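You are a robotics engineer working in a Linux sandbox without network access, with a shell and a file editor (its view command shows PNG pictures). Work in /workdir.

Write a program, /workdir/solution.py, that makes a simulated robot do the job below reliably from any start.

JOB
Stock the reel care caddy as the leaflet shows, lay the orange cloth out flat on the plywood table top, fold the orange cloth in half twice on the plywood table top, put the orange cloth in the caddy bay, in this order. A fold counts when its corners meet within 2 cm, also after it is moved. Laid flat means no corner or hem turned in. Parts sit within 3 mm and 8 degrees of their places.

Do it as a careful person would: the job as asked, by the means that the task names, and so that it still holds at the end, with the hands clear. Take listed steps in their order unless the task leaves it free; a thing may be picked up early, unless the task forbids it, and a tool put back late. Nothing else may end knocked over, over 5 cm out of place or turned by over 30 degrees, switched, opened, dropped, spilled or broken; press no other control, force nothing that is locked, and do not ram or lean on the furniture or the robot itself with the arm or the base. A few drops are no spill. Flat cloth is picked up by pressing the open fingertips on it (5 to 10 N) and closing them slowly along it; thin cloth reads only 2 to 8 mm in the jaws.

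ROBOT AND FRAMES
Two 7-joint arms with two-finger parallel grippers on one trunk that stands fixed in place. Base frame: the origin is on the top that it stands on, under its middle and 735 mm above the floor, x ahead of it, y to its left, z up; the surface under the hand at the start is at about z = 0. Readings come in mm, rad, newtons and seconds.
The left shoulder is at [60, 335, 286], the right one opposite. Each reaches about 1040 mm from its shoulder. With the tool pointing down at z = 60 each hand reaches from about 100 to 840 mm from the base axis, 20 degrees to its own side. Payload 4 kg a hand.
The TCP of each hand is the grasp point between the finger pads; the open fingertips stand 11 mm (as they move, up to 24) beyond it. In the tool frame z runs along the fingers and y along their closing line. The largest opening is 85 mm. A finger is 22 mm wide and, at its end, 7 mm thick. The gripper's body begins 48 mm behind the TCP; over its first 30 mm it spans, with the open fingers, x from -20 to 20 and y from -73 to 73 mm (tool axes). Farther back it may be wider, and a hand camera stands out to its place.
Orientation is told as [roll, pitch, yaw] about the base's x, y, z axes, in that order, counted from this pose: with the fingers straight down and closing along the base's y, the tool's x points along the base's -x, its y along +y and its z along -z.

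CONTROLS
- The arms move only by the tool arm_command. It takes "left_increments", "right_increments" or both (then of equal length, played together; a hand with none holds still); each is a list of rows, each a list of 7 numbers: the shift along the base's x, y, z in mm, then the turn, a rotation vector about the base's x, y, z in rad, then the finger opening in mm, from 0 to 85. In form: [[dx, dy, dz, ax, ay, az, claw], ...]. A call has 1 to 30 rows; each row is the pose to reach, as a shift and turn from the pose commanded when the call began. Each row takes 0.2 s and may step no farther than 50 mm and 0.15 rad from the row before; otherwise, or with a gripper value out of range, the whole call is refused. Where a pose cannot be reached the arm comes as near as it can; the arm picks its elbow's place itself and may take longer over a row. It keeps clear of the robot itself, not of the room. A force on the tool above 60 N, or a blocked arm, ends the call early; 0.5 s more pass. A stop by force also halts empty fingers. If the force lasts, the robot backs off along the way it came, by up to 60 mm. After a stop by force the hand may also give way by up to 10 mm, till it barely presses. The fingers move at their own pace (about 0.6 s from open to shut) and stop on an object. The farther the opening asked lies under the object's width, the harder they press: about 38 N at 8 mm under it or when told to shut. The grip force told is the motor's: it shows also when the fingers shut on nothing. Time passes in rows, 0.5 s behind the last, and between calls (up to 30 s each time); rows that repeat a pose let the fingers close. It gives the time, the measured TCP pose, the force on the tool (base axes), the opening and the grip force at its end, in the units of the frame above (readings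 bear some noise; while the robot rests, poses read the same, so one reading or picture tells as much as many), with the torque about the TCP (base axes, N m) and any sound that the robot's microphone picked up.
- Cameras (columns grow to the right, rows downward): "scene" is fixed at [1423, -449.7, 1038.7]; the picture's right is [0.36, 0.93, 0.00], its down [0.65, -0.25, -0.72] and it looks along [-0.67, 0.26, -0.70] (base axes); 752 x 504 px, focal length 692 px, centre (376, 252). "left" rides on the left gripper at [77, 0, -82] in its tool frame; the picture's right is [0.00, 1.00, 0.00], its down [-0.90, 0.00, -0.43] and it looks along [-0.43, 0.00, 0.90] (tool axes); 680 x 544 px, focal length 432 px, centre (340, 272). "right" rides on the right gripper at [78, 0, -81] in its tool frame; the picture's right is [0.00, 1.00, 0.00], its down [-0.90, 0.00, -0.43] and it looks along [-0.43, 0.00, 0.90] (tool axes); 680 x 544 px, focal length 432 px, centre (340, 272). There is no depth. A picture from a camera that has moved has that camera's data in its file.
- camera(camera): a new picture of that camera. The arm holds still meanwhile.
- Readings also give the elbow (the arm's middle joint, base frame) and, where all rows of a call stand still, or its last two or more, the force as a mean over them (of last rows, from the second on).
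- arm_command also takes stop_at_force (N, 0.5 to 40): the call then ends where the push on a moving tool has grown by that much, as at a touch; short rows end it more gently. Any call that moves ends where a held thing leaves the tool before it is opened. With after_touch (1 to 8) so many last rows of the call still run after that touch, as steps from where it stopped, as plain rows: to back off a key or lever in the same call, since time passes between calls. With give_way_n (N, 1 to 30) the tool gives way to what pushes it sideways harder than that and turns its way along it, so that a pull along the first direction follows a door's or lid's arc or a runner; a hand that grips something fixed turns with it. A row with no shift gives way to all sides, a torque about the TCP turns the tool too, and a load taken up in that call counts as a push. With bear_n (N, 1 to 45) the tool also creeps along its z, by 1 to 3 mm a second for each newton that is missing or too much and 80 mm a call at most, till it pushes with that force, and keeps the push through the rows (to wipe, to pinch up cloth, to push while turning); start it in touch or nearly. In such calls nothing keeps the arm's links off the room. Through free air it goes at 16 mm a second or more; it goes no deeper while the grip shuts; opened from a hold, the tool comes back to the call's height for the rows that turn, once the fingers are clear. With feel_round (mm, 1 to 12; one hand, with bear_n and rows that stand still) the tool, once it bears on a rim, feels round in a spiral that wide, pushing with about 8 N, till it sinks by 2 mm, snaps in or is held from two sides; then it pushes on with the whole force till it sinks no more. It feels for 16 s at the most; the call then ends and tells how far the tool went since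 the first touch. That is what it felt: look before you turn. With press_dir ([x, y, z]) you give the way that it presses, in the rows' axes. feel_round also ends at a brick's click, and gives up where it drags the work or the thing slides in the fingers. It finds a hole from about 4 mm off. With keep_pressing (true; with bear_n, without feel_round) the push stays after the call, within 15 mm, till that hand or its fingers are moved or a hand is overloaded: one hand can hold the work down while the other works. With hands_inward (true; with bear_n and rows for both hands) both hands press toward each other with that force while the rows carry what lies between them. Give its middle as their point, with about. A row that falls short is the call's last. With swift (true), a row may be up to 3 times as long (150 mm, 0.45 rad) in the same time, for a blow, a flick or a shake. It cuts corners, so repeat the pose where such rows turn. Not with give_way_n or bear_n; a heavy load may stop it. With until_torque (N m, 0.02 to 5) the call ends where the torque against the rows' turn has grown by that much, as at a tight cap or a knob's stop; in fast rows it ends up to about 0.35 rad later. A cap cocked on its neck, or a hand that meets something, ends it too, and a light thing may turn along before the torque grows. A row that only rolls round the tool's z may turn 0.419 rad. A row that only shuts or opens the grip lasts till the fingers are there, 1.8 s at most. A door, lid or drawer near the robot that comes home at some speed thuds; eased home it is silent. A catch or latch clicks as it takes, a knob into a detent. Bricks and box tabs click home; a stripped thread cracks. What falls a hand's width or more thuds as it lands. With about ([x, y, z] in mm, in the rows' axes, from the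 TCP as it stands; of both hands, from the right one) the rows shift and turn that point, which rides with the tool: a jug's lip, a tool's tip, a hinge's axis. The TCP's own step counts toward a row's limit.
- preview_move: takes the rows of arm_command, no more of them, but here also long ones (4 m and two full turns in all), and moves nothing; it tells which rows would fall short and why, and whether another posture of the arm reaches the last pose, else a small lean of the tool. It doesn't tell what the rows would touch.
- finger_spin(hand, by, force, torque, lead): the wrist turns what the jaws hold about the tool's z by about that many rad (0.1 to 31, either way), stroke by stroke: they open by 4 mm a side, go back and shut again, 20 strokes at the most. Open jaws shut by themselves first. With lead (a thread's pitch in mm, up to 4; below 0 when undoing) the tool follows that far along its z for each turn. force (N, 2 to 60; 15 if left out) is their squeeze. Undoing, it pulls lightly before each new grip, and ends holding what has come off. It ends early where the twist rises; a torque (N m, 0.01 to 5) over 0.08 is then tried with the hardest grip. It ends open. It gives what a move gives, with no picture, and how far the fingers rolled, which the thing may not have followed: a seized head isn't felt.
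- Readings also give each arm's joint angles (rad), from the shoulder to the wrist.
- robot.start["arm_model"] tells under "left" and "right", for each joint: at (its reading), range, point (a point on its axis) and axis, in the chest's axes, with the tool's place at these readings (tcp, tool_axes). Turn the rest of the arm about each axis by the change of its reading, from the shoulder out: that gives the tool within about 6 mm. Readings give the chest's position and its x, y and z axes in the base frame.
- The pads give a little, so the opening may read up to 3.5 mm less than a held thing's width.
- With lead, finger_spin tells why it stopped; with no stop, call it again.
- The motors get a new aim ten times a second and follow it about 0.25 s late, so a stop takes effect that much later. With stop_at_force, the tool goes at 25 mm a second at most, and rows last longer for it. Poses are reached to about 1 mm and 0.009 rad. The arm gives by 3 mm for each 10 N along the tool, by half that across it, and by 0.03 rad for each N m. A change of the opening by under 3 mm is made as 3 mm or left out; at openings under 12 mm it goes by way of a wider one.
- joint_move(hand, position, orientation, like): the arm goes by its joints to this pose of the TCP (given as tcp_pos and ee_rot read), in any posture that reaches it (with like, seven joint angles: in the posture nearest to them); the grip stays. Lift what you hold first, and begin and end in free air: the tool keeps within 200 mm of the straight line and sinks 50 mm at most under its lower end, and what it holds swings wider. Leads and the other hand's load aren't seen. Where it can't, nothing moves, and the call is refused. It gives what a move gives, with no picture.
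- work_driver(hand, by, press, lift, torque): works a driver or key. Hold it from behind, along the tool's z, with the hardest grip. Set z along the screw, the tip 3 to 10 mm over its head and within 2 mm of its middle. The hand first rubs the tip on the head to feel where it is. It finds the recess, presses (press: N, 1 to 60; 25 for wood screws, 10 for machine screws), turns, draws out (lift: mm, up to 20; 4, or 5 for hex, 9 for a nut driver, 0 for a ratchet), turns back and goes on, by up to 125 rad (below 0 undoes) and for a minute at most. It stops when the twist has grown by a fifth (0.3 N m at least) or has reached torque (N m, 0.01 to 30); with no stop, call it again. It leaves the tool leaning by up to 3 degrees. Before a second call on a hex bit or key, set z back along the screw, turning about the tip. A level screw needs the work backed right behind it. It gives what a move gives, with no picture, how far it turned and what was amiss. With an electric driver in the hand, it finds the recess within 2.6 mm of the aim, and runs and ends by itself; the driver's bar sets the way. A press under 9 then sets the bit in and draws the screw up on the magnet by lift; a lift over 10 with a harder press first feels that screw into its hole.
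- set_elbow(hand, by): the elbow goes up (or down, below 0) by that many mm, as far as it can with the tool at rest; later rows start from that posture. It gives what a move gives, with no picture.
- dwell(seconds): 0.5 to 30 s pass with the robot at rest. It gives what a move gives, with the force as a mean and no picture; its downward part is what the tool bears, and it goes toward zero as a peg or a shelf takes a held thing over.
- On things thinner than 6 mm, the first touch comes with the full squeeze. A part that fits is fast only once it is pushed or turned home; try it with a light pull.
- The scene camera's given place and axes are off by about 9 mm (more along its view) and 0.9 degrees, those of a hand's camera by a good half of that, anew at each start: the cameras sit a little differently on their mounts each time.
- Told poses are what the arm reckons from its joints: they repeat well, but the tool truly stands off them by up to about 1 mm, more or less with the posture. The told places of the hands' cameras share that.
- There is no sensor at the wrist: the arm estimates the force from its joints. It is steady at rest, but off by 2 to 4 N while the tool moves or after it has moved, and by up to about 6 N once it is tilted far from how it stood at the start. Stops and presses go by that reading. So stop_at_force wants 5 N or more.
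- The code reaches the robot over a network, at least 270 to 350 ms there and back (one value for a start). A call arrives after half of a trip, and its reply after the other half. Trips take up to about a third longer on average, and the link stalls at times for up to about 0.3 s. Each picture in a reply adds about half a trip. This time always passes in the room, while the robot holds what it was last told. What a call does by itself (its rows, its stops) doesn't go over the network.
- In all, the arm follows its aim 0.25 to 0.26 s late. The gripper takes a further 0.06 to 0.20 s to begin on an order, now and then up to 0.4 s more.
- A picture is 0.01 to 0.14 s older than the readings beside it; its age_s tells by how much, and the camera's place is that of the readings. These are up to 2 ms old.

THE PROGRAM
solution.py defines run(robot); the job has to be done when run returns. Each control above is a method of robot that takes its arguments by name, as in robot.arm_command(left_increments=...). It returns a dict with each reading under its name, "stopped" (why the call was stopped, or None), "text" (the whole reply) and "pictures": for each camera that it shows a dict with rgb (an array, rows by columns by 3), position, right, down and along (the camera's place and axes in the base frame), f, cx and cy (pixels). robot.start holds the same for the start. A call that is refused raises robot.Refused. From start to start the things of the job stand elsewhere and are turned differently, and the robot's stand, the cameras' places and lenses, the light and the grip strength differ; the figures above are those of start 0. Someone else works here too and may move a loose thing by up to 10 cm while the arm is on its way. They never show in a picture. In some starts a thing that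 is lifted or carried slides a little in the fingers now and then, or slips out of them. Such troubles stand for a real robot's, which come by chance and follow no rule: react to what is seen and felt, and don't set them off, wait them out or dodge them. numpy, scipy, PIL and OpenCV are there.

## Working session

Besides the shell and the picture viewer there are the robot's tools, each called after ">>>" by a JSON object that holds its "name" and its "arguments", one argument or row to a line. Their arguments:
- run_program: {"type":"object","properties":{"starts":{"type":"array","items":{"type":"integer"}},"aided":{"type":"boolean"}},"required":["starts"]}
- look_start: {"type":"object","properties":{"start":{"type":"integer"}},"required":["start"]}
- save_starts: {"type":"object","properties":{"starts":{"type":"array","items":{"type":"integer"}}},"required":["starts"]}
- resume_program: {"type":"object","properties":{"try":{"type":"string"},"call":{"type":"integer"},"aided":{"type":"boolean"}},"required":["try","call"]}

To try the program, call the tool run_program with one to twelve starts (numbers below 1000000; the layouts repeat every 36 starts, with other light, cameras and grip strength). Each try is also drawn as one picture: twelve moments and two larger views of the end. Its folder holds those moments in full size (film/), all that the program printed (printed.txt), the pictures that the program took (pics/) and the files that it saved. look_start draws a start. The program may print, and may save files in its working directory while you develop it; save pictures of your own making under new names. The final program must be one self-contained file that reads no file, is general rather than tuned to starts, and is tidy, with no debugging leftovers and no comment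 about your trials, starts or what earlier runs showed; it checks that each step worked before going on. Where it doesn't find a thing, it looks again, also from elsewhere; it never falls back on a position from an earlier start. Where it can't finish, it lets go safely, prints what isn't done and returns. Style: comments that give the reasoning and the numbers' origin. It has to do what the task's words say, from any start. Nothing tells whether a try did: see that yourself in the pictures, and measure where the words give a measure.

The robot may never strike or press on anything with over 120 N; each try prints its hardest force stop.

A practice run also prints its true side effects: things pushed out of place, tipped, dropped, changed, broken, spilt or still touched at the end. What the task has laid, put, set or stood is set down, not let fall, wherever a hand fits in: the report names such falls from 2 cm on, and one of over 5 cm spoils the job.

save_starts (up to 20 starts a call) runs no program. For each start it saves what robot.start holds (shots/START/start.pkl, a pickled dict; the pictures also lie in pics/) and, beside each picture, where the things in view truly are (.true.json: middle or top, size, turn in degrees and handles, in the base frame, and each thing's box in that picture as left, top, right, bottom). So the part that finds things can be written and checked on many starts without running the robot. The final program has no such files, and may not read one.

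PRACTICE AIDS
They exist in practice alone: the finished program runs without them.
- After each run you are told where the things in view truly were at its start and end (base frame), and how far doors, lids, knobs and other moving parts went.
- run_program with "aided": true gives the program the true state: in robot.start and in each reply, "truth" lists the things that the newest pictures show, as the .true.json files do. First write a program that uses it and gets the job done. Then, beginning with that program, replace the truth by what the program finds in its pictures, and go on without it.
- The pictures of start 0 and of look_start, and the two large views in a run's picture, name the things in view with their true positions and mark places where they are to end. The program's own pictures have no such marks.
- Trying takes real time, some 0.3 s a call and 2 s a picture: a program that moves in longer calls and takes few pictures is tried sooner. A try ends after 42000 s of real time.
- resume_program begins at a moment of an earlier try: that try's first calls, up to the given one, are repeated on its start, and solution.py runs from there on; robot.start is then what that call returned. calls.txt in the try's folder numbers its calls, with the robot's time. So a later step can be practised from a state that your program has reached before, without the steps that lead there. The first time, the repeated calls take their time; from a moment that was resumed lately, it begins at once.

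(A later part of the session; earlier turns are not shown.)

View /workdir/tmp/v.jpg

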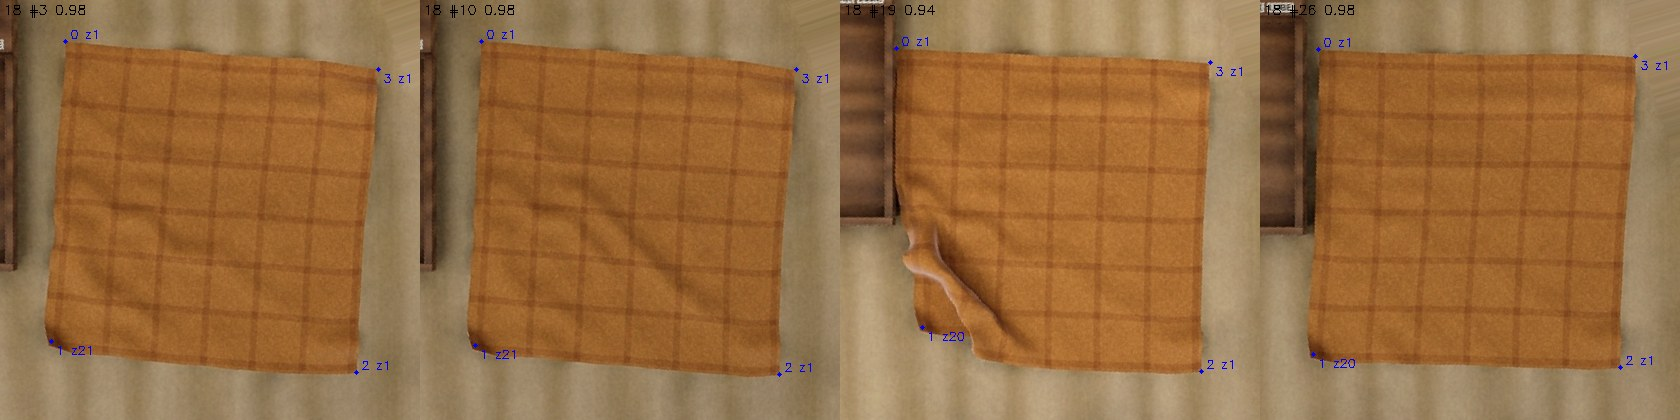

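```bash
cd /workdir; wc -l src/*.py dev/x8.py dev/hook.py; cat dev/build.sh; cat dev/x8.py; cat dev/hook.py
```

```text
    80 src/10_head.py
    52 src/20_view.py
   186 src/25_arms.py
   136 src/30_caddy.py
   260 src/40_parts.py
   344 src/50_bench.py
   361 src/60_stock.py
   157 src/70_outline.py
   367 src/75_plan.py
   195 src/77_edge.py
   172 src/80_handling.py
   190 src/82_spread.py
   177 src/85_fold.py
    43 src/90_run.py
    82 dev/x8.py
    72 dev/hook.py
  2874 total
#!/bin/bash
# build.sh [dev experiment file]: without 'final', the dev harness is appended
cd /workdir
if [ "$1" == final ]; then cat src/*.py > solution.py; else cat src/*.py dev/hook.py $@ > solution.py; fi
python3 -c "import solution" && rm -rf __pycache__ && wc -l solution.py
import json
def ev(kind, **k):
    print('EV', json.dumps(dict(kind=kind, n=PROXY.n, t=round(RIG.read['clock']), **k), default=lambda x: np.round(x, 2).tolist()))
def cloth_now():
    t = PROXY.truth.get('orange cloth') or {}
    return dict(own=t.get('own_corners'), open=t.get('lies_open'), top=t.get('top_z'))
class TimeUp(BaseException): pass
LIMIT = 900
def wrapm(owner, name, after, before=None):
    f = owner[name] if isinstance(owner, dict) else getattr(owner, name)
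    def g(*a, **k):
        if before: before(*a, **k)
        r = f(*a, **k)
        try: after(r, *a, **k)
        except Exception: traceback.print_exc(file=sys.stdout)
        return r
    owner.__setitem__(name, g) if isinstance(owner, dict) else setattr(owner, name, g)
def in_time(*a, **k):
    if RIG.read['clock'] > LIMIT: raise TimeUp()
_ri = Rig.__init__
def _rinit(self, robot):
    global RIG
    RIG = self; _ri(self, robot)
Rig.__init__ = _rinit
wrapm(Handling, 'look', lambda ol, *a, **k: ev('look', area=ol.area / SIDE ** 2, whole=bool(ol.whole), quad=ol.quad()[:, :2], **cloth_now()))
def _plans(r, self, outline, flip):
    if r: c, poses, lane, way = r[0]; over = HemHold(poses, outline.centre).turns_over(lane); print("NOTE spread", round(c, 2), [(fingertip(q)[:2].round(), round(np.degrees(wrap(q[3] - Hold(poses).heading - np.pi / 2, np.pi)))) for q in poses.values()], lane, "over %.1f" % over)
wrapm(Spreading, 'spread_plans', _plans, in_time)
wrapm(Spreading, 'drag', lambda r, *a: print('NOTE drag'))
wrapm(Spreading, 'stretch', lambda r, s, hold, *a: print('NOTE stretch', round(hold.span), a))
wrapm(Spreading, 'sweep', lambda r, s, p, inward, short: print("NOTE sweep", p[:2].round(), short))
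wrapm(Spreading, 'tidy', lambda r, *a: ev('tidied', says=bool(r.is_flat()), faults=[(f[0][:2], f[2]) for f in a[0].faults(r)], **cloth_now()))
wrapm(Handling, 'pinch', lambda r, s, poses, *a: print('NOTE pinch', bool(r), [round(RIG.width(h), 1) for h in poses], [q.round(2).tolist() for q in poses.values()]))
wrapm(Handling, 'slide', lambda r, *a: print('NOTE slid', r and (r[0][:, :2].round().tolist(), round(r[1], 2))))
def _curls(r, s, quad):
    own = np.array(cloth_now()['own']); ev('curls', seen=r, true=[own[np.linalg.norm(own - c, axis=1).argmin(), 2] for c in quad], quad=quad[:, :2])
wrapm(Handling, 'curls', _curls)
wrapm(Folding, 'ready_to_fold', lambda r, s, ol: print('NOTE ready', r and (r[1], r[3]), 'refusals', s.refusals))
_note = Rig.note
def note(s, reply):
    s.least = min(getattr(s, 'least', 99), reply.get('right_gripper_width', 99)); return _note(s, reply)
Rig.note = note
_th = Folding.take_hem
def take_hem(s, plan, *lim):
    RIG.least = 99; r = _th(s, plan, *lim)
    if plan[3]: print('NOTE hem', r, RIG.least); return r
    reads = [RIG.least]; x = unit(at(axes_of(plan[2][-1])[:, 0], 0)); x *= np.sign(x @ (s.spot - plan[2][-1][:3])); before = cloth_now()['own']
    for by in (7, -7):
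        RIG.least = 99; _th(s, (0, plan[1], [changed(p, by=x * by) for p in plan[2]], [], []), *lim); reads.append(RIG.least)
    RIG.robot.camera(camera='scene'); own = np.array(cloth_now()['own']); gap = np.linalg.norm((own[:, None] - own)[..., :2], axis=2).max()
    ev('gauge', says=bool(r), reads=reads, gap=gap, before=before, own=own, tip=fingertip(changed(plan[2][-1], opening=0)), x=x, inward=s.bench.edge[1])
    return gap < 24
Folding.take_hem = take_hem
def _pair(s, outline):
    q = outline.quad(); c = q[np.argmax(q @ (s.loose + s.bench.edge[1]))]; inward = unit(q.mean(0) - c); seen = s.view_of(c + 20 * inward, 240, 0.1)
    if seen:
        n = PROXY.n; here = RIG.pose(seen[0]); RIG.go(seen[0], changed(here, by=at(axes_of(here)[:, 1], 0) * 60))
        ev('top', seen=curl_of(seen[1], RIG.look(seen[0]), c, inward), first=n, corner=c, inward=inward, **cloth_now())
def _carried(r, s, hold, places):
    if isinstance(hold, HemHold): print('NOTE landing', [RIG.pose(h).round(2).tolist() for h in HANDS])
    if isinstance(hold, RidgeHold):
        RIG.robot.camera(camera='scene'); ev('landed', lane=[*places[-1][0][:2], places[-1][1]], w=[RIG.width(h) for h in HANDS], **cloth_now())
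wrapm(Handling, 'lower', _carried)
def _follow(s, ways, step):
    if len(ways) == 1 and step == 18: print('NOTE clamped', RIG.width(next(iter(ways))))
wrapm(Handling, 'follow', lambda *a: None, _follow)
wrapm(Spreading, 'spread', lambda r, s, ol, flip: print('NOTE laid', flip, s.doubled))
wrapm(Folding, 'to_the_edge', lambda r, s, *a: print('NOTE edge', r[1] and (s.bench.overhang(r[0][:2]), [(c[0], c[2][-1]) for c in r[1]]), s.bench.edge))
wrapm(globals(), 'well_folded', lambda r, ol, L, *a: ev('folded', ok=bool(r), L=L, excess=ol.excess(L, SIDE / 2), area=ol.area / SIDE ** 2, **cloth_now()))
wrapm(Folding, 'first_fold', lambda r, *a: ev('fold1', ok=bool(r)))
wrapm(Folding, 'second_fold', lambda r, *a: ev('fold2', ok=bool(r)))
wrapm(Folding, 'stow', lambda r, *a: ev('stowed', ok=bool(r), **cloth_now()), _pair)
wrapm(Bench, 'follow_caddy', lambda r, *a: print('follow_caddy', r))
def dev_run(robot):
    rig, steps = Rig(robot), list(STEPS); bench = survey(rig); ev('surveyed')
    try: Stocking(rig, bench).stock(); ev('stocked')
    except Exception: traceback.print_exc(file=sys.stdout); ev('stockfail'); let_go_safely(rig)
    save_state(rig, bench)
    try: put_cloth_away(rig, bench, steps); ev('done')
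    except TimeUp: ev('timeup')
    finally: save_state(rig, bench, 'state_end.pkl')
    travel_both(rig, bench, {hand: parking(hand) for hand in HANDS})


# ======================= dev harness
import sys, os, time, pickle, traceback
np.set_printoptions(precision=2, suppress=True, linewidth=200)
class _Proxy:
    def __init__(s, robot):
        s.r, s.start, s.Refused, s.n, s.np, s.t0 = robot, robot.start, robot.Refused, 0, 0, time.time(); s.truth = {}
        s.keep(robot.start)
    def keep(s, rep):
        for t in rep.get('truth') or []: s.truth[t['name']] = t
    def __getattr__(s, name):
        f = getattr(s.r, name)
        def call(**kw):
            s.n += 1
            try: rep = f(**kw)
            except s.Refused as e:
                print('  #REFUSED', name, e); s.n -= 1; raise
            s.keep(rep)
            if name == 'camera':
                cam = kw['camera']; s.last = rep['pictures'][cam]; pic = dict(s.last); s.np += 1
                pic['truth'] = rep.get('truth'); pic['cam'] = cam; pic['read'] = {k: v for k, v in rep.items() if k not in ('pictures', 'truth')}
                pic['rgb'] = cv2.imencode('.jpg', np.ascontiguousarray(pic['rgb']), [1, 97, cv2.IMWRITE_JPEG_SAMPLING_FACTOR, 0x111111])[1]
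                pickle.dump(pic, open('c%03d.pkl' % s.n, 'wb')); print('  #%d picture %s' % (s.n, cam))
            elif name != 'preview_move':
                hands = [h for h in HANDS if h + '_increments' in kw or kw.get('hand') == h] or []
                opts = {k: v for k, v in kw.items() if 'increments' not in k and k not in ('hand', 'position', 'orientation', 'like')}
                o = '  #%d %.0fs/%.0fr %s %s' % (s.n, rep.get('clock', 0), time.time() - s.t0, name if name != 'arm_command' else '', opts or '')
                for h in hands:
                    o += ' | %s %s F%s w%.1f g%.0f q3,5,6,7 %s ez%d' % (h[0], np.round(rep[h + '_tcp_pos'], 1), np.round(rep[h + '_force']).astype(int), rep[h + '_gripper_width'], rep[h + '_grip_force'], np.round(np.array(rep[h + '_joint angles'])[[2, 4, 5, 6]], 1), rep[h + '_elbow'][2])
                if rep.get('stopped'): o += ' STOP: ' + rep['stopped'][:110]
                for l in rep.get('text', '').split('\n'):
                    if any(w in l.lower() for w in ('sound', 'heard', 'thud', 'short', 'felt', 'note')): o += ' TXT: ' + l[:160]
                print(o)
            return rep
        return call
_run = run
def run(robot):
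    global PROXY
    out = sys.stdout; sys.stdout = open('log.txt', 'w', buffering=1); PROXY = _Proxy(robot)
    try: (dev_run if 'dev_run' in globals() else _run)(PROXY)
    except Exception:
        traceback.print_exc(file=sys.stdout); print(traceback.format_exc()[-300:], file=out)
    sys.stdout = out
def save_state(rig, bench, name='state.pkl'):
    pickle.dump(dict(mount=rig.mount, bench=vars(bench)), open(name, 'wb'))
def load_state(rig, path):
    d = pickle.load(open(path, 'rb')); rig.mount = d['mount']; bench = Bench(); vars(bench).update(d['bench']); return bench
_survey = survey
def survey(rig):
    bench = _survey(rig); save_state(rig, bench)
    print('survey', bench.caddy, bench.leaflet, rig.mount)
    return bench
def _show(x):
    if isinstance(x, Sighting): return 'S(%s %s %.2f)' % (np.round(x.foot, 1), np.round(x.axis, 2), x.score)
    if isinstance(x, Part): return x.name
    if isinstance(x, (float, np.floating)): return '%.2f' % x
    if isinstance(x, (tuple, list)): return '(' + ', '.join(map(_show, x[:6])) + ')'
    if isinstance(x, np.ndarray): return str(np.round(x, 2)) if x.size < 13 else 'arr'
    if isinstance(x, (str, int, bool, np.bool_, type(None))): return str(x)
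    return '.'
def trace(owner, name, args=True):
    f = owner[name] if isinstance(owner, dict) else getattr(owner, name)
    def g(*a, **k):
        t = time.process_time(); r = f(*a, **k)
        print('%s(%s) -> %s [%.1fs]' % (name, ', '.join(x for x in map(_show, a) if x not in ('.', 'arr')) if args else '', _show(r), time.process_time() - t)); return r
    owner.__setitem__(name, g) if isinstance(owner, dict) else setattr(owner, name, g)
for _n in ('find_in_grip', 'fit_freely', 'find_standing', 'find_lying', 'in_its_hole'): trace(globals(), _n)
for _n in ('take', 'insert', 'stand_at'): trace(Stocking, _n)
_fr = fit_rack
def fit_rack(view, pose, free_height=False):
    r = _fr(view, pose, free_height); print('fit_rack %.2f' % r[0], np.round((r[1] - pose) * [1, 1, 100], 2)); return r
```

```bash
cd /workdir; cat src/90_run.py src/85_fold.py
```

```text
# ----------------------------------------------------------------------------- the job

STEPS = ["stocking the caddy", "laying the cloth flat", "its first fold", "its second fold",
         "putting it in the bay"]


def put_cloth_away(rig, bench, steps):
    """Spread, fold and stow the cloth; a step that fails its check is begun again from flat."""
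    bench.map_room()
    cloth = Folding(rig, bench)
    while True:
        steps[:] = STEPS[1:]
        done = cloth.flatten()
        for step in (cloth.first_fold, cloth.second_fold, cloth.stow):
            del steps[0]
            done = step(done)
            if not done:
                break
        else:
            steps.clear()
            return


def let_go_safely(rig):
    """Lower whatever is still held till it rests, and open the fingers."""
    for hand in HANDS:
        pose = rig.pose(hand)
        if rig.read[hand + "_grip_force"] > 8 and rig.width(hand) > 1.1:
            rig.feel_down(hand, changed(pose, z=tip_drop(pose) + 4), 6)
            rig.go(hand, changed(rig.pose(hand), opening=min(rig.width(hand) + 20, WIDE)))


def run(robot):
    rig, steps = Rig(robot), list(STEPS)
    try:
        bench = survey(rig)
        Stocking(rig, bench).stock()
        put_cloth_away(rig, bench, steps)
        travel_both(rig, bench, {hand: parking(hand) for hand in HANDS})
    except Exception as trouble:   # whatever it was, the hands must end empty and clear
        print(f"Not done: {', '.join(steps)} ({trouble})")
        let_go_safely(rig)
        unwind_both(rig)

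# ------------------------------------------------------- folding and stowing the cloth

GAUGED = 18.0           # the pads reach this far into the loose corner, along both its hems


def well_folded(outline, length, most):
    """Whether the outline is true to that much. Layers that lie apart make it larger than the
    folded cloth, or askew; a pleat that hides a corner dents it. A good fold is 2 mm over size,
    since its layers stand off the table."""
    return (np.abs(outline.excess(length, SIDE / 2) - [2, 2, 2, 2, 0]).max() < most
            and outline.inside(border_of(outline.quad(), 50)).min() > 2 - most)


class Folding(Spreading):
    """Folds the flat cloth twice and lays it in the bay."""

    def __init__(self, rig, bench):
        super().__init__(rig, bench)
        self.loose = None     # from the folded cloth's middle toward its loose corners
        self.end = None       # the same toward the end that the second fold lays on top
        self.refusals = 0     # how often it lay flat, but not so that a fold was likely to hold
        for u in (200, 0, 400, -200):
            if bench.edge is None:
                self.view_of(to_base(bench.frame(), (u, -300, 0)), 440)
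        if bench.edge is None:
            raise Trouble("the table's edge wasn't found")
        self.places = edge_places(bench, SIDE, (0, folding_over))

        def next_slide(lane, end):
            quad = hem_first(laid_quad(lane, FOLD), -end * toward(lane.heading))
            return least_cost(itertools.islice(free_slides(
                bench, [(cost, quad, place) for cost, place in self.places[::2]]), 1), 30)

        self.fold_lanes = Lanes(bench, FOLD, next_slide)

    def ready_to_fold(self, outline):
        """A plan for the first fold, after sliding the cloth in reach; or None, after spreading it anew.

        Corners keep their curl, however hard they are pressed. That does no harm under two layers.
        But the uppermost corner stands up by it, and the one under that tucks in from 10 mm on.
        """
        quad, curls = outline.quad(), self.curls(outline.quad())
        risks = [[2.5 * max(top - 1, 0) + 1.5 * max(under - 4, 0) for top, under in (pair, pair[::-1])]
                 for pair in (np.roll(curls, k)[:2] for k in range(4))]
        terms = risks, self.held.trail if self.held else np.zeros(3), 9 + 3 * self.refusals
        for _ in range(3):
            plan = fold_plan(self.bench, self.fold_lanes, quad, *terms)
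            if plan:
                return plan
            places = fold_places(self.bench, self.fold_lanes, quad, *terms)
            if not self.slide([(cost, *hems) for cost, place in places
                               for hems in zip(each_hem(quad), each_hem(place))]):
                break
            outline = self.look()
            quad = hem_first(outline.quad(), axis_of(quad))
            if not outline.is_flat():
                break
        self.refusals += 1
        self.spread(self.look(), np.min(risks) > terms[2])   # if no hem will do, curls are turned down
        return None

    def first_fold(self, outline):
        """Lift the cloth by its middle line, so that its halves hang face to face, and lay it
        down so. Gives the outline of the folded cloth, or None."""
        plan = self.ready_to_fold(outline)
        hold = plan and self.pinch(plan[0], RidgeHold)
        if not hold:
            return None
        if self.refusals < 2 and not all(1.75 < self.rig.width(hand) < 2.8 for hand in HANDS):
            self.refusals += 1   # more or less than two layers: it would hang with a pleat
            self.smooth_out(HANDS)
            return None
        _, lane, way, self.end = plan
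        # A corner that curls the wrong way may be tucked under at first; the drag bends it back.
        for rise in (way[:-4], way[-2:-6:-1]):
            self.carry(hold, rise, 25)
            self.lower(hold, way[-4:])
        self.withdraw(HANDS, 14, -32 * lane.trail)
        self.spot, self.held = laid_quad(lane, FOLD).mean(0), lane
        self.loose, self.doubled, self.refusals = lane.trail, True, self.refusals // 2
        outline = self.look(400)
        return outline if well_folded(outline, SIDE, 13) else None

    def shift(self, jobs):
        """Slide the folded cloth for one of these jobs; gives its quad then, or None."""
        # Where no hand can turn it all the way, it is first drawn nearer.
        slid = self.slide(jobs) or self.slide([(cost, quad, quad + (target - quad).mean(0) / 2)
                                               for cost, quad, target in jobs])
        if slid is None:
            return None
        self.loose = turn(slid[1]) @ self.loose
        return hem_first(self.look(360).quad(), axis_of(slid[0]))

    def to_the_edge(self, quad, places, jut, clamps):
        """Slide the cloth to one of these places, where the quad's first hem juts over the table's
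        edge. Gives its quad then and a plan for each clamp (aside, then) on that hem."""
        bench, length, taper, aim = self.bench, length_of(quad), taper_of(quad), jut
        for attempt in range(6):
            quad = self.shift([(cost, quad, target) for cost, target in at_the_edge(bench, places, aim)])
            if quad is None:
                break
            if attempt < 2 and length > 200 and abs(taper_of(quad) - taper) > 14:
                # A strip that is turned far buckles on one side; a pull at its far end draws it out.
                far = np.roll(quad, 2, 0)
                drawn = self.shift([(0, far, far + 70 * axis_of(quad))])
                quad = quad if drawn is None else np.roll(drawn, 2, 0)
                continue
            axis = axis_of(quad)
            quad[:2] -= axis * max(length - length_of(quad) - 3, 0)   # what hangs down doesn't show
            juts = bench.overhang(quad[:2])
            if abs(juts.mean() - jut) < 3 and np.ptp(juts) < 15 and axis @ bench.edge[1] > np.cos(0.14):
                plans = [clamp_plan(bench, quad, *clamp) for clamp in clamps]
                if all(plans):
                    return quad, plans
            # A short slide is partly lost in the arm's give.
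            aim = jut + np.clip(jut - juts.mean(), -3, 3)
        return None, None

    def loose_side(self, quad):
        """1 if the loose corners are at the right end of the quad's first hem, else -1."""
        return np.sign((quad[1] - quad[0]) @ self.loose)

    def take_hem(self, plan, thinnest, thickest=np.inf):
        """Close the pads on the hem and, if it reads that thick, lay it as planned; True then.
        The jaws read 2.4 on two layers, 3.1 on three, 4.0 on four and 4.7 on five."""
        rig, (_, hand, take, lay, leave) = self.rig, plan
        if not self.alone(hand, take[0]):
            return False
        rig.go(hand, *take[1:-1])
        if rig.go(hand, take[-1], stop_at_force=10):   # the reckoned force jumps at times
            rig.go(hand, take[-1], stop_at_force=10)
        rig.go(hand, *(changed(rig.pose(hand), opening=opening) for opening in (34, 20, 0, 0)))
        right = thinnest < rig.width(hand) < thickest
        if right and lay:
            self.follow({hand: lay[:-5]}, 18)
            rig.wait(0.5)   # till it hangs still
            self.follow({hand: lay[-5:]}, 13)
            rig.go(hand, *leave, step=10)
        else:
            rig.go(hand, take[-1], *take[::-1], step=25)
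        return right

    def second_fold(self, outline):
        """Lay one end of the strip on the other. Gives the outline of the folded cloth, or None."""
        quad = hem_first(outline.quad(), -self.end)
        # The loose corners stray least if the hand is a little nearer to them.
        clamps = [(13 * self.loose_side(quad), folding_over)]
        for jut in (JUT, JUT + 4):   # a layer that the pads miss lies farther back
            quad, plans = self.to_the_edge(quad, self.places, jut, clamps)
            if not plans:
                break
            if self.take_hem(plans[0], 1.8):
                self.spot = self.spot + self.bench.edge[1] * SIDE / 4
                outline = self.look(320)
                return outline if well_folded(outline, SIDE / 2, 18) else None
            quad = hem_first(self.look(360).quad(), axis_of(quad))
        return None

    def stow(self, outline):
        """Carry the cloth by the side where all four layers end, and lay it in the bay. No picture
        shows the inner corners: they meet if the pads find just four layers at the loose corner."""
        bench, quad = self.bench, hem_first(outline.quad(), -self.loose)
        self.loose = self.loose + bench.edge[1]
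        seen = self.view_of(to_base(bench.frame(), (0, 40, 0)), 360)
        if seen:
            bench.follow_caddy(*seen, 0.24)   # the containers hide much of the rack now
        side = self.loose_side(quad)
        clamps = [(side * (SIDE / 4 + 11 - GAUGED), gauging), (side * 13, into_bay)]
        _, plans = self.to_the_edge(quad, edge_places(bench, SIDE / 2, *clamps), GAUGED + 1.5, clamps)
        if not (plans and self.take_hem(plans[0], 3.65, 4.45) and self.take_hem(plans[1], 3.55)):
            return False
        self.spot = to_base(bench.frame(), at(BAY_MIDDLE, 0))
        outline = self.look(320)
        local = from_base(bench.frame(), outline.border)[:, :2] - BAY_MIDDLE
        return (np.abs(local) < BAY_HALF + 6).all() and well_folded(outline, SIDE / 2, 19)
```

```bash
cd /workdir; cat src/82_spread.py src/80_handling.py
```

```text
# ----------------------------------------------------------------- spreading the cloth

PATIENCE = 2400.0       # seconds after which no new attempt is begun


class Spreading(Handling):
    """Lays the cloth out flat, where it can be taken up for the first fold."""

    def __init__(self, rig, bench):
        super().__init__(rig, bench)
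        self.doubled = False  # whether it lies bent back along the line that it last hung from
        self.chance = np.random.default_rng(0)   # so that a choice that fails isn't repeated

        def next_pinch(lane, flip):
            # It is best taken by the opposite hem next; above all if it was turned over, which
            # leaves the held hem doubled.
            costs = [least_cost(hem_pinches(bench, hem), 8) for hem in each_hem(laid_quad(lane, SPREAD))]
            return costs[2] if flip else 0.4 * costs[2] + 0.6 * min(costs)

        self.lanes = Lanes(bench, SPREAD, next_pinch)

    def stretch(self, hold, widest):
        """Move the hands apart till the cloth between them is taut, but no wider than that."""
        rig, along = self.rig, toward(hold.heading)
        for _ in range(8):
            hold.span = widest
            rig.move({hand: [pose] for hand, pose in hold.poses(hold.middle, hold.heading, 0).items()},
                     22, stop_at_force=6)
            hold.span = dist(*(fingertip(rig.pose(hand)) for hand in HANDS))
            pull = (rig.force("left") - rig.force("right")) @ along / 2
            if pull > 2.5 or hold.span > widest - 5 or not all(map(self.holding, HANDS)):
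                break
        hold.span -= 4 + 2 * max(pull, 0)   # the arms give by about 1 mm a newton each

    def lay(self, hold, way, lane):
        """Follow the way that Hold.way_to gave, or its end; its last five places are the lane."""
        self.carry(hold, way[:-4])
        self.lower(hold, way[-4:-2] if self.doubled else way[-4:])
        self.spot, self.held = laid_quad(lane, SPREAD).mean(0), lane

    def was_held(self, point):
        """Whether the cloth has just hung from the hem that lies there."""
        return self.held is not None and (point - self.held.middle) @ self.held.trail < 70

    def staleness(self, a, b):
        """What speaks against these tips because the cloth has just hung from them."""
        near = sum(self.was_held(tip.point) for tip in (a, b))
        return 0.8 * near if self.doubled else 0.6 * (near == 2)

    def lane_for(self, hold, flip):
        return self.lanes.best(hold, flip, lambda lane: 8 * abs(hold.turns_over(lane) - (2 * flip - 1)))

    def spread_plans(self, outline, flip):
        """Ways to hang the cloth from two tips, best first: neighbouring true corners are best.
        It is to be laid with its other face up if flip."""
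        pairs, plans = [], []
        for a, b in itertools.combinations(outline.corners(), 2):
            apart = dist(a.point, b.point) / SIDE
            merit = (a.score + b.score + 0.7 * min(apart, 1) - 8 * max(apart - 1.03, 0)
                     - 3 * max(0.85 * np.sqrt(outline.area) / SIDE - apart, 0))
            pairs += [(self.chance.normal(0, 0.07) + self.staleness(a, b) * (not flip) - merit, a, b)] * (apart > 0.4)
        for flaw, a, b in cheapest(pairs):
            if flaw + 0.15 > least_cost(plans, np.inf):
                break
            ends = [corner_spots(outline, a, b.point, PINCH_INSET), corner_spots(outline, b, a.point, PINCH_INSET)]
            for cost, poses in pinch_pairs(self.bench, ends, 2):
                hold = HemHold(poses, outline.centre)
                hold.span = max(hold.span - PINCH, SPREAD.span)
                extra, lane, way = self.lane_for(hold, flip)
                if lane:
                    plans.append((flaw + 0.1 * cost + 0.05 * extra, poses, lane, way))
        return cheapest(plans)

    def spread(self, outline, flip):
        """Hang the cloth from two pinches, stretch it and lay it down."""
        plans = self.spread_plans(outline, flip)
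        if not plans:
            self.drag(outline)
            return
        _, poses, lane, way = plans[0]
        hold = self.pinch(poses, functools.partial(HemHold, centre=outline.centre))
        if hold is None:
            return
        if hold.span < SPREAD.span - 20:   # the way was planned for hands that far apart
            pinched, hold.middle = {hand: [self.rig.pose(hand)] for hand in HANDS}, way[0][0]
            self.stretch(hold, SPREAD.span)
            if hold.span < SPREAD.span - 20:
                _, lane, way = self.lane_for(hold, flip)
            if lane is None:
                self.rig.move(pinched, 22)
                self.smooth_out(HANDS)
                self.drag(self.look())
                return
        easiest = min(range(2, len(way) - 4), key=lambda k: max(
            dist(way[k][0], shoulder) for shoulder in SHOULDER.values()))
        self.carry(hold, way[:easiest + 1])
        if all(map(self.holding, HANDS)):
            self.stretch(hold, 1.3 * SIDE)
        # Held by opposite corners it is wider than planned; it must then sag to fit the lane.
        while hold.span > SPREAD.span + 40 and not (
                hold.can_follow(self.bench, way[easiest:]) and self.bench.cloth_room(
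                    lane.middle + np.outer([-1, 1], toward(lane.heading)) * (hold.span / 2 + 50)).min() > 15):
            hold.span -= 30
        self.doubled = hold.turns_over(lane) >= 0.5
        self.lay(hold, way[easiest:], lane)
        if self.doubled:
            self.let_slip(hold, lane)
        else:
            self.smooth_out(HANDS)

    def let_slip(self, hold, lane):
        """Let go of a hem that is bent back over the cloth, so that it falls forward."""
        stations = [(hold.poses(lane.middle + lane.trail * back + UP * up, hold.heading, 0), opening)
                    for back, up, opening in ((45, 30, 0), (35, 26, 24), (20, 20, 24), (-10, 14, 24), (-10, 90, 24))]
        self.rig.move({hand: [changed(poses[hand], opening=opening) for poses, opening in stations]
                       for hand in HANDS}, 12)

    def drag(self, outline):
        """With one hand, hang the cloth from a tip and lay it where both arms reach it."""
        options = [(cost - 3 * corner.score, hand, pose) for corner in outline.corners() for hand in HANDS
                   for cost, pose in pinch_poses(self.bench, hand, corner_spots(
                       outline, corner, outline.centre, 15))[:2]]
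        for _, hand, pose in cheapest(options, 8):
            _, lane, way = self.lanes.best(Hold({hand: pose}), False)
            if lane:
                hold, self.doubled = self.pinch({hand: pose}), False
                if hold:
                    self.lay(hold, way, lane)
                    self.withdraw([hand], PINCH)
                return
        raise Trouble("the cloth lies where no hand can pinch it")

    def sweep(self, corner, inward, shortfall):
        """Brush a corner outward. A tip that only stands up is then pressed flat; on a corner
        that is tucked under, that would set the crease."""
        self.stroke(at(corner + inward * (2 * shortfall + 30), 6), at(corner + inward * 9, 4),
                    -4 * inward if shortfall < 14 else None)

    def faults(self, outline):
        """The corners that are turned in, of cloth that is open enough to tell them."""
        if self.doubled and outline.area > 0.78 * SIDE ** 2:
            return [fault for fault in outline.turned_in() if not self.was_held(fault[0])]
        return outline.turned_in() if outline.hems_lie_out() else []

    def tidy(self, outline):
        """Brush out the corners that are turned in, while that helps; gives the outline then."""
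        earlier = np.inf
        while True:
            faults = self.faults(outline)
            total = sum(shortfall + 10 for *_, shortfall in faults)
            if not 0 < total < earlier - 6:
                return outline
            for fault in faults:
                self.sweep(*fault)
            outline, earlier = self.look(), total

    def square_up(self, outline):
        """Cloth stays askew as it was laid, and its halves would lie apart by as much when it is
        folded. So pull its shorter diagonal out; gives the outline then."""
        quad = min(each_hem(outline.quad()), key=lambda rolled: dist(*rolled[::2]))
        along, lack = unit(quad[2] - quad[0]), (dist(*quad[1::2]) - dist(*quad[::2])) / 2
        ends = [[Spot(0, at(corner, 0) + way * 48, closing) for closing in heading(along) + np.arange(4) * np.pi / 4]
                for corner, way in ((quad[0], along), (quad[2], -along))]
        pairs = pinch_pairs(self.bench, ends, 1) if lack > 4 else []
        if not (pairs and self.touch_down(pairs[0][1])):
            return outline
        # The first 4 mm go into the arm's give.
        self.bear({hand: (PINCH, along * np.sign(along @ (pose[:3] - outline.centre)) * (lack / 2 + 4))
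                   for hand, pose in pairs[0][1].items()}, 5, 4)
        self.withdraw(HANDS, PINCH)
        return self.look()

    def flatten(self):
        """Spread the cloth till it lies flat; gives its outline then."""
        misses = 0
        while self.rig.read["clock"] < PATIENCE:
            outline = self.tidy(self.look())
            if outline.is_flat():
                outline = self.square_up(outline)
            if outline.is_flat():
                return outline
            # What brushing doesn't turn out is tucked under. A tuck may fall open as it hangs;
            # a small one that hasn't done so keeps its crease, and must be brought to the top.
            creased = any(shortfall < 22 and not self.was_held(point)
                          for point, _, shortfall in self.faults(outline))
            misses = 0 if self.doubled else misses + (outline.area > 0.86 * SIDE ** 2)
            self.spread(outline, not self.doubled and (creased or misses > 3))
        raise Trouble("the cloth doesn't come to lie flat")


# ------------------------------------------------------------------ handling the cloth

class Handling:
    """The looks and moves that all work on the cloth is made of."""

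    def __init__(self, rig, bench):
        self.rig, self.bench = rig, bench
        self.spot = None      # where the cloth was last seen or laid
        self.held = None      # the lane that it was last laid in, while it still lies there

    def alone(self, hand, goal):
        """One hand goes to the goal, the other out of its way."""
        return travel_both(self.rig, self.bench, {hand: goal, other(hand): parking(other(hand))})

    def view_of(self, spot, height, short=0.2):
        """(hand, view) of the spot from that height, or from the next that is clear; or None."""
        hand = nearer_hand(spot)
        for height in range(height, 601, 40):
            pose = overlook(hand, spot, height, short)
            if pose is not None and self.bench.clearance(hand, pose) > 15 and self.alone(hand, pose):
                view = self.rig.look(hand)
                self.bench.find_edge(hand, view)
                return hand, view
        return None

    def look(self, height=560):
        """Look down on the cloth till a picture shows all of it; search the table if need be."""
        spots = [to_base(self.bench.frame(), (u, v, 0)) for u, v in
                 ((380, 0), (380, -250), (380, 250), (0, -250), (-380, 0))]
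        for spot in [self.spot] * (self.spot is not None) + spots:
            outline = None
            for aim in ((height, 0.2), (600, 0.22), (600, 0.08)):
                seen = self.view_of(spot, *aim)
                outline = seen and see_cloth(self.bench, *seen, spot) or outline
                if outline is None and aim[0] == 600:
                    break
                if outline is not None:
                    spot = self.spot = outline.centre
                    if outline.whole:
                        break
            if outline is not None:
                return outline
            height = 600
        raise Trouble("the cloth wasn't found")

    def curls(self, quad):
        """How far each corner's tip curls up, by two close views 60 mm apart."""
        rig, curls = self.rig, np.zeros(4)
        for k, corner in enumerate(quad):
            inward = unit(quad.mean(0) - corner)
            seen = self.view_of(corner + 20 * inward, 240, 0.1)
            if seen:
                hand, first = seen
                here = rig.pose(hand)
                rig.go(hand, max((changed(here, by=at(axes_of(here)[:, 1], 0) * aside) for aside in (-60, 60)),
                                 key=lambda pose: self.bench.clearance(hand, pose)))
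                curls[k] = curl_of(first, rig.look(hand), corner, inward)
        return curls

    def holding(self, hand):
        return self.rig.opening[hand] == 0 and self.rig.width(hand) > 1.1

    def mind_the_leaflet(self):
        """Before a hand goes lower: an elbow that has strayed aside would come down on it."""
        for hand in filter(self.bench.behind_the_rack, HANDS):
            self.rig.raise_elbow(hand)

    def touch_down(self, poses):
        """Bring the fingertips to 5 mm over these poses; False if they can't get there."""
        hover = {hand: reaching(hand, changed(pose, by=120 * UP)) for hand, pose in poses.items()}
        if not travel_both(self.rig, self.bench, {hand: hover.get(hand, parking(hand)) for hand in HANDS}):
            return False
        for up, step in ((22, 45), (5, 8)):
            self.mind_the_leaflet()
            self.rig.move({hand: [changed(pose, by=up * UP)] for hand, pose in poses.items()}, step)
        return True

    def bear(self, changes, force, steps):
        """Press the fingertips on the table while each hand goes to its (opening, shift)."""
        ways = {}
        for hand, (opening, shift) in changes.items():
            here = self.rig.pose(hand)
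            ways[hand] = [here] * 7    # the push takes over a second to build up
            for share in np.minimum(np.arange(1, steps + 3) / steps, 1):
                pose = changed(here, opening=here[6] + (opening - here[6]) * share, by=shift * share)
                ways[hand].append(changed(pose, by=UP * (tip_drop(pose) - tip_drop(here))))
        self.rig.move(ways, bear_n=force, press_dir=[0, 0, -1])

    def pinch(self, poses, kind=Hold):
        """Press the open fingertips on the cloth and close them slowly; gives the hold or None."""
        rig = self.rig
        if not self.touch_down(poses):
            return None
        # The cloth between two hands can't stretch: the inner fingertips stay where they are.
        self.bear({hand: (0, way * PINCH / 2) for hand, way in toward_each_other(poses).items()}, 8, 5)
        hold = kind({hand: rig.pose(hand) for hand in poses})
        rig.move({hand: [changed(rig.pose(hand), by=12 * UP)] for hand in poses})
        if all(map(self.holding, poses)):
            return hold
        self.smooth_out(poses)
        return None

    def withdraw(self, hands, opening, away=np.zeros(3)):
        rig = self.rig
        rig.move({hand: [changed(rig.pose(hand), opening=opening)] * 2
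                  + [reaching(hand, changed(rig.pose(hand), opening=opening, by=by))
                     for by in (away + 15 * UP, away + 100 * UP)] for hand in hands}, 25)

    def smooth_out(self, hands):
        """Undo the pinches: the fingertips press on the cloth as they open, and pull it flat."""
        rig, opening = self.rig, PINCH + 8
        rig.move({hand: [changed(rig.pose(hand), by=-8 * UP)] for hand in hands}, 8)
        ways = toward_each_other({hand: rig.pose(hand) for hand in hands})
        self.bear({hand: (opening, -way * opening / 2) for hand, way in ways.items()}, 5, 6)
        self.withdraw(hands, opening)

    def follow(self, ways, step):
        """Carry the cloth along each hand's poses. Where it slips out of a hand the call ends;
        then go on, so that the other hand still lays it down."""
        hand, first = next(iter(ways)), 0
        for _ in range(3):
            stopped = self.rig.move({hand: way[first:] for hand, way in ways.items()}, step)
            if "left the tool" not in (stopped or ""):
                break
            spans = [dist(pose[:3], self.rig.pose(hand)[:3]) for pose in ways[hand][first:]]
            first += min(np.argmin(spans) + 1, len(spans) - 1)

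    def carry(self, hold, places, step=22.0):
        """Move the hold through these places."""
        stations = [hold.poses(*place) for place in places]
        self.follow({hand: [poses[hand] for poses in stations] for hand in hold.hands}, step)
        hold.middle, hold.heading, _ = places[-1]

    def lower(self, hold, places):
        """Lay the hanging cloth down through these places."""
        self.rig.wait(0.5)   # till it hangs still
        for place in places:
            self.mind_the_leaflet()
            self.carry(hold, [place], 18)

    def stroke(self, first, last, pull):
        """Pass the shut fingertips from one point to the other. Unless pull is None, they then
        press on the cloth there and shift by that much."""
        rig, options = self.rig, []
        for hand, turned, far, tilt in itertools.product(HANDS, (0, -1, 1), np.arange(0, 1, 0.1), (0, 0.3)):
            lean = outward(hand, last) * far + unit(at(last - first, 0)) * tilt
            poses = [touching(p, heading(outward(hand, last)) + turned, lean, 0) for p in (first, last)]
            if all(workable(self.bench, {hand: changed(pose, by=UP * up)}) for pose in poses for up in (-4, 35)):
                options.append((far + tilt + 0.1 * abs(turned), hand, poses))
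        for _, hand, poses in cheapest(options, 1):
            if self.alone(hand, changed(poses[0], by=35 * UP)):
                rig.go(hand, *poses, step=12)
                if pull is not None:
                    self.bear({hand: (0, pull)}, 5, 1)
                rig.go(hand, changed(rig.pose(hand), by=40 * UP))

    def slide(self, jobs):
        """Slide the cloth for the best of these (cost, quad, target), with two fingertips pressed
        on it; gives that target and the angle turned, or None."""
        rig, plan = self.rig, slide_plan(self.bench, jobs)
        if plan is None or not self.touch_down({plan[0]: plan[1][0]}):
            return None
        hand, poses, target = plan
        for first in range(0, len(poses) - 1, 12):   # so many fit in one call
            here = rig.pose(hand)
            way = [changed(pose, by=UP * (here[2] - poses[first][2])) for pose in poses[first + 1:first + 13]]
            rig.go(hand, *[here] * 5, *way, step=30, bear_n=5, press_dir=[0, 0, -1])
        rig.go(hand, *(reaching(hand, changed(rig.pose(hand), by=up * UP)) for up in (25, 70)))
        self.spot, self.held = target.mean(0), None
        return target, poses[-1][3] - poses[0][3]
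```

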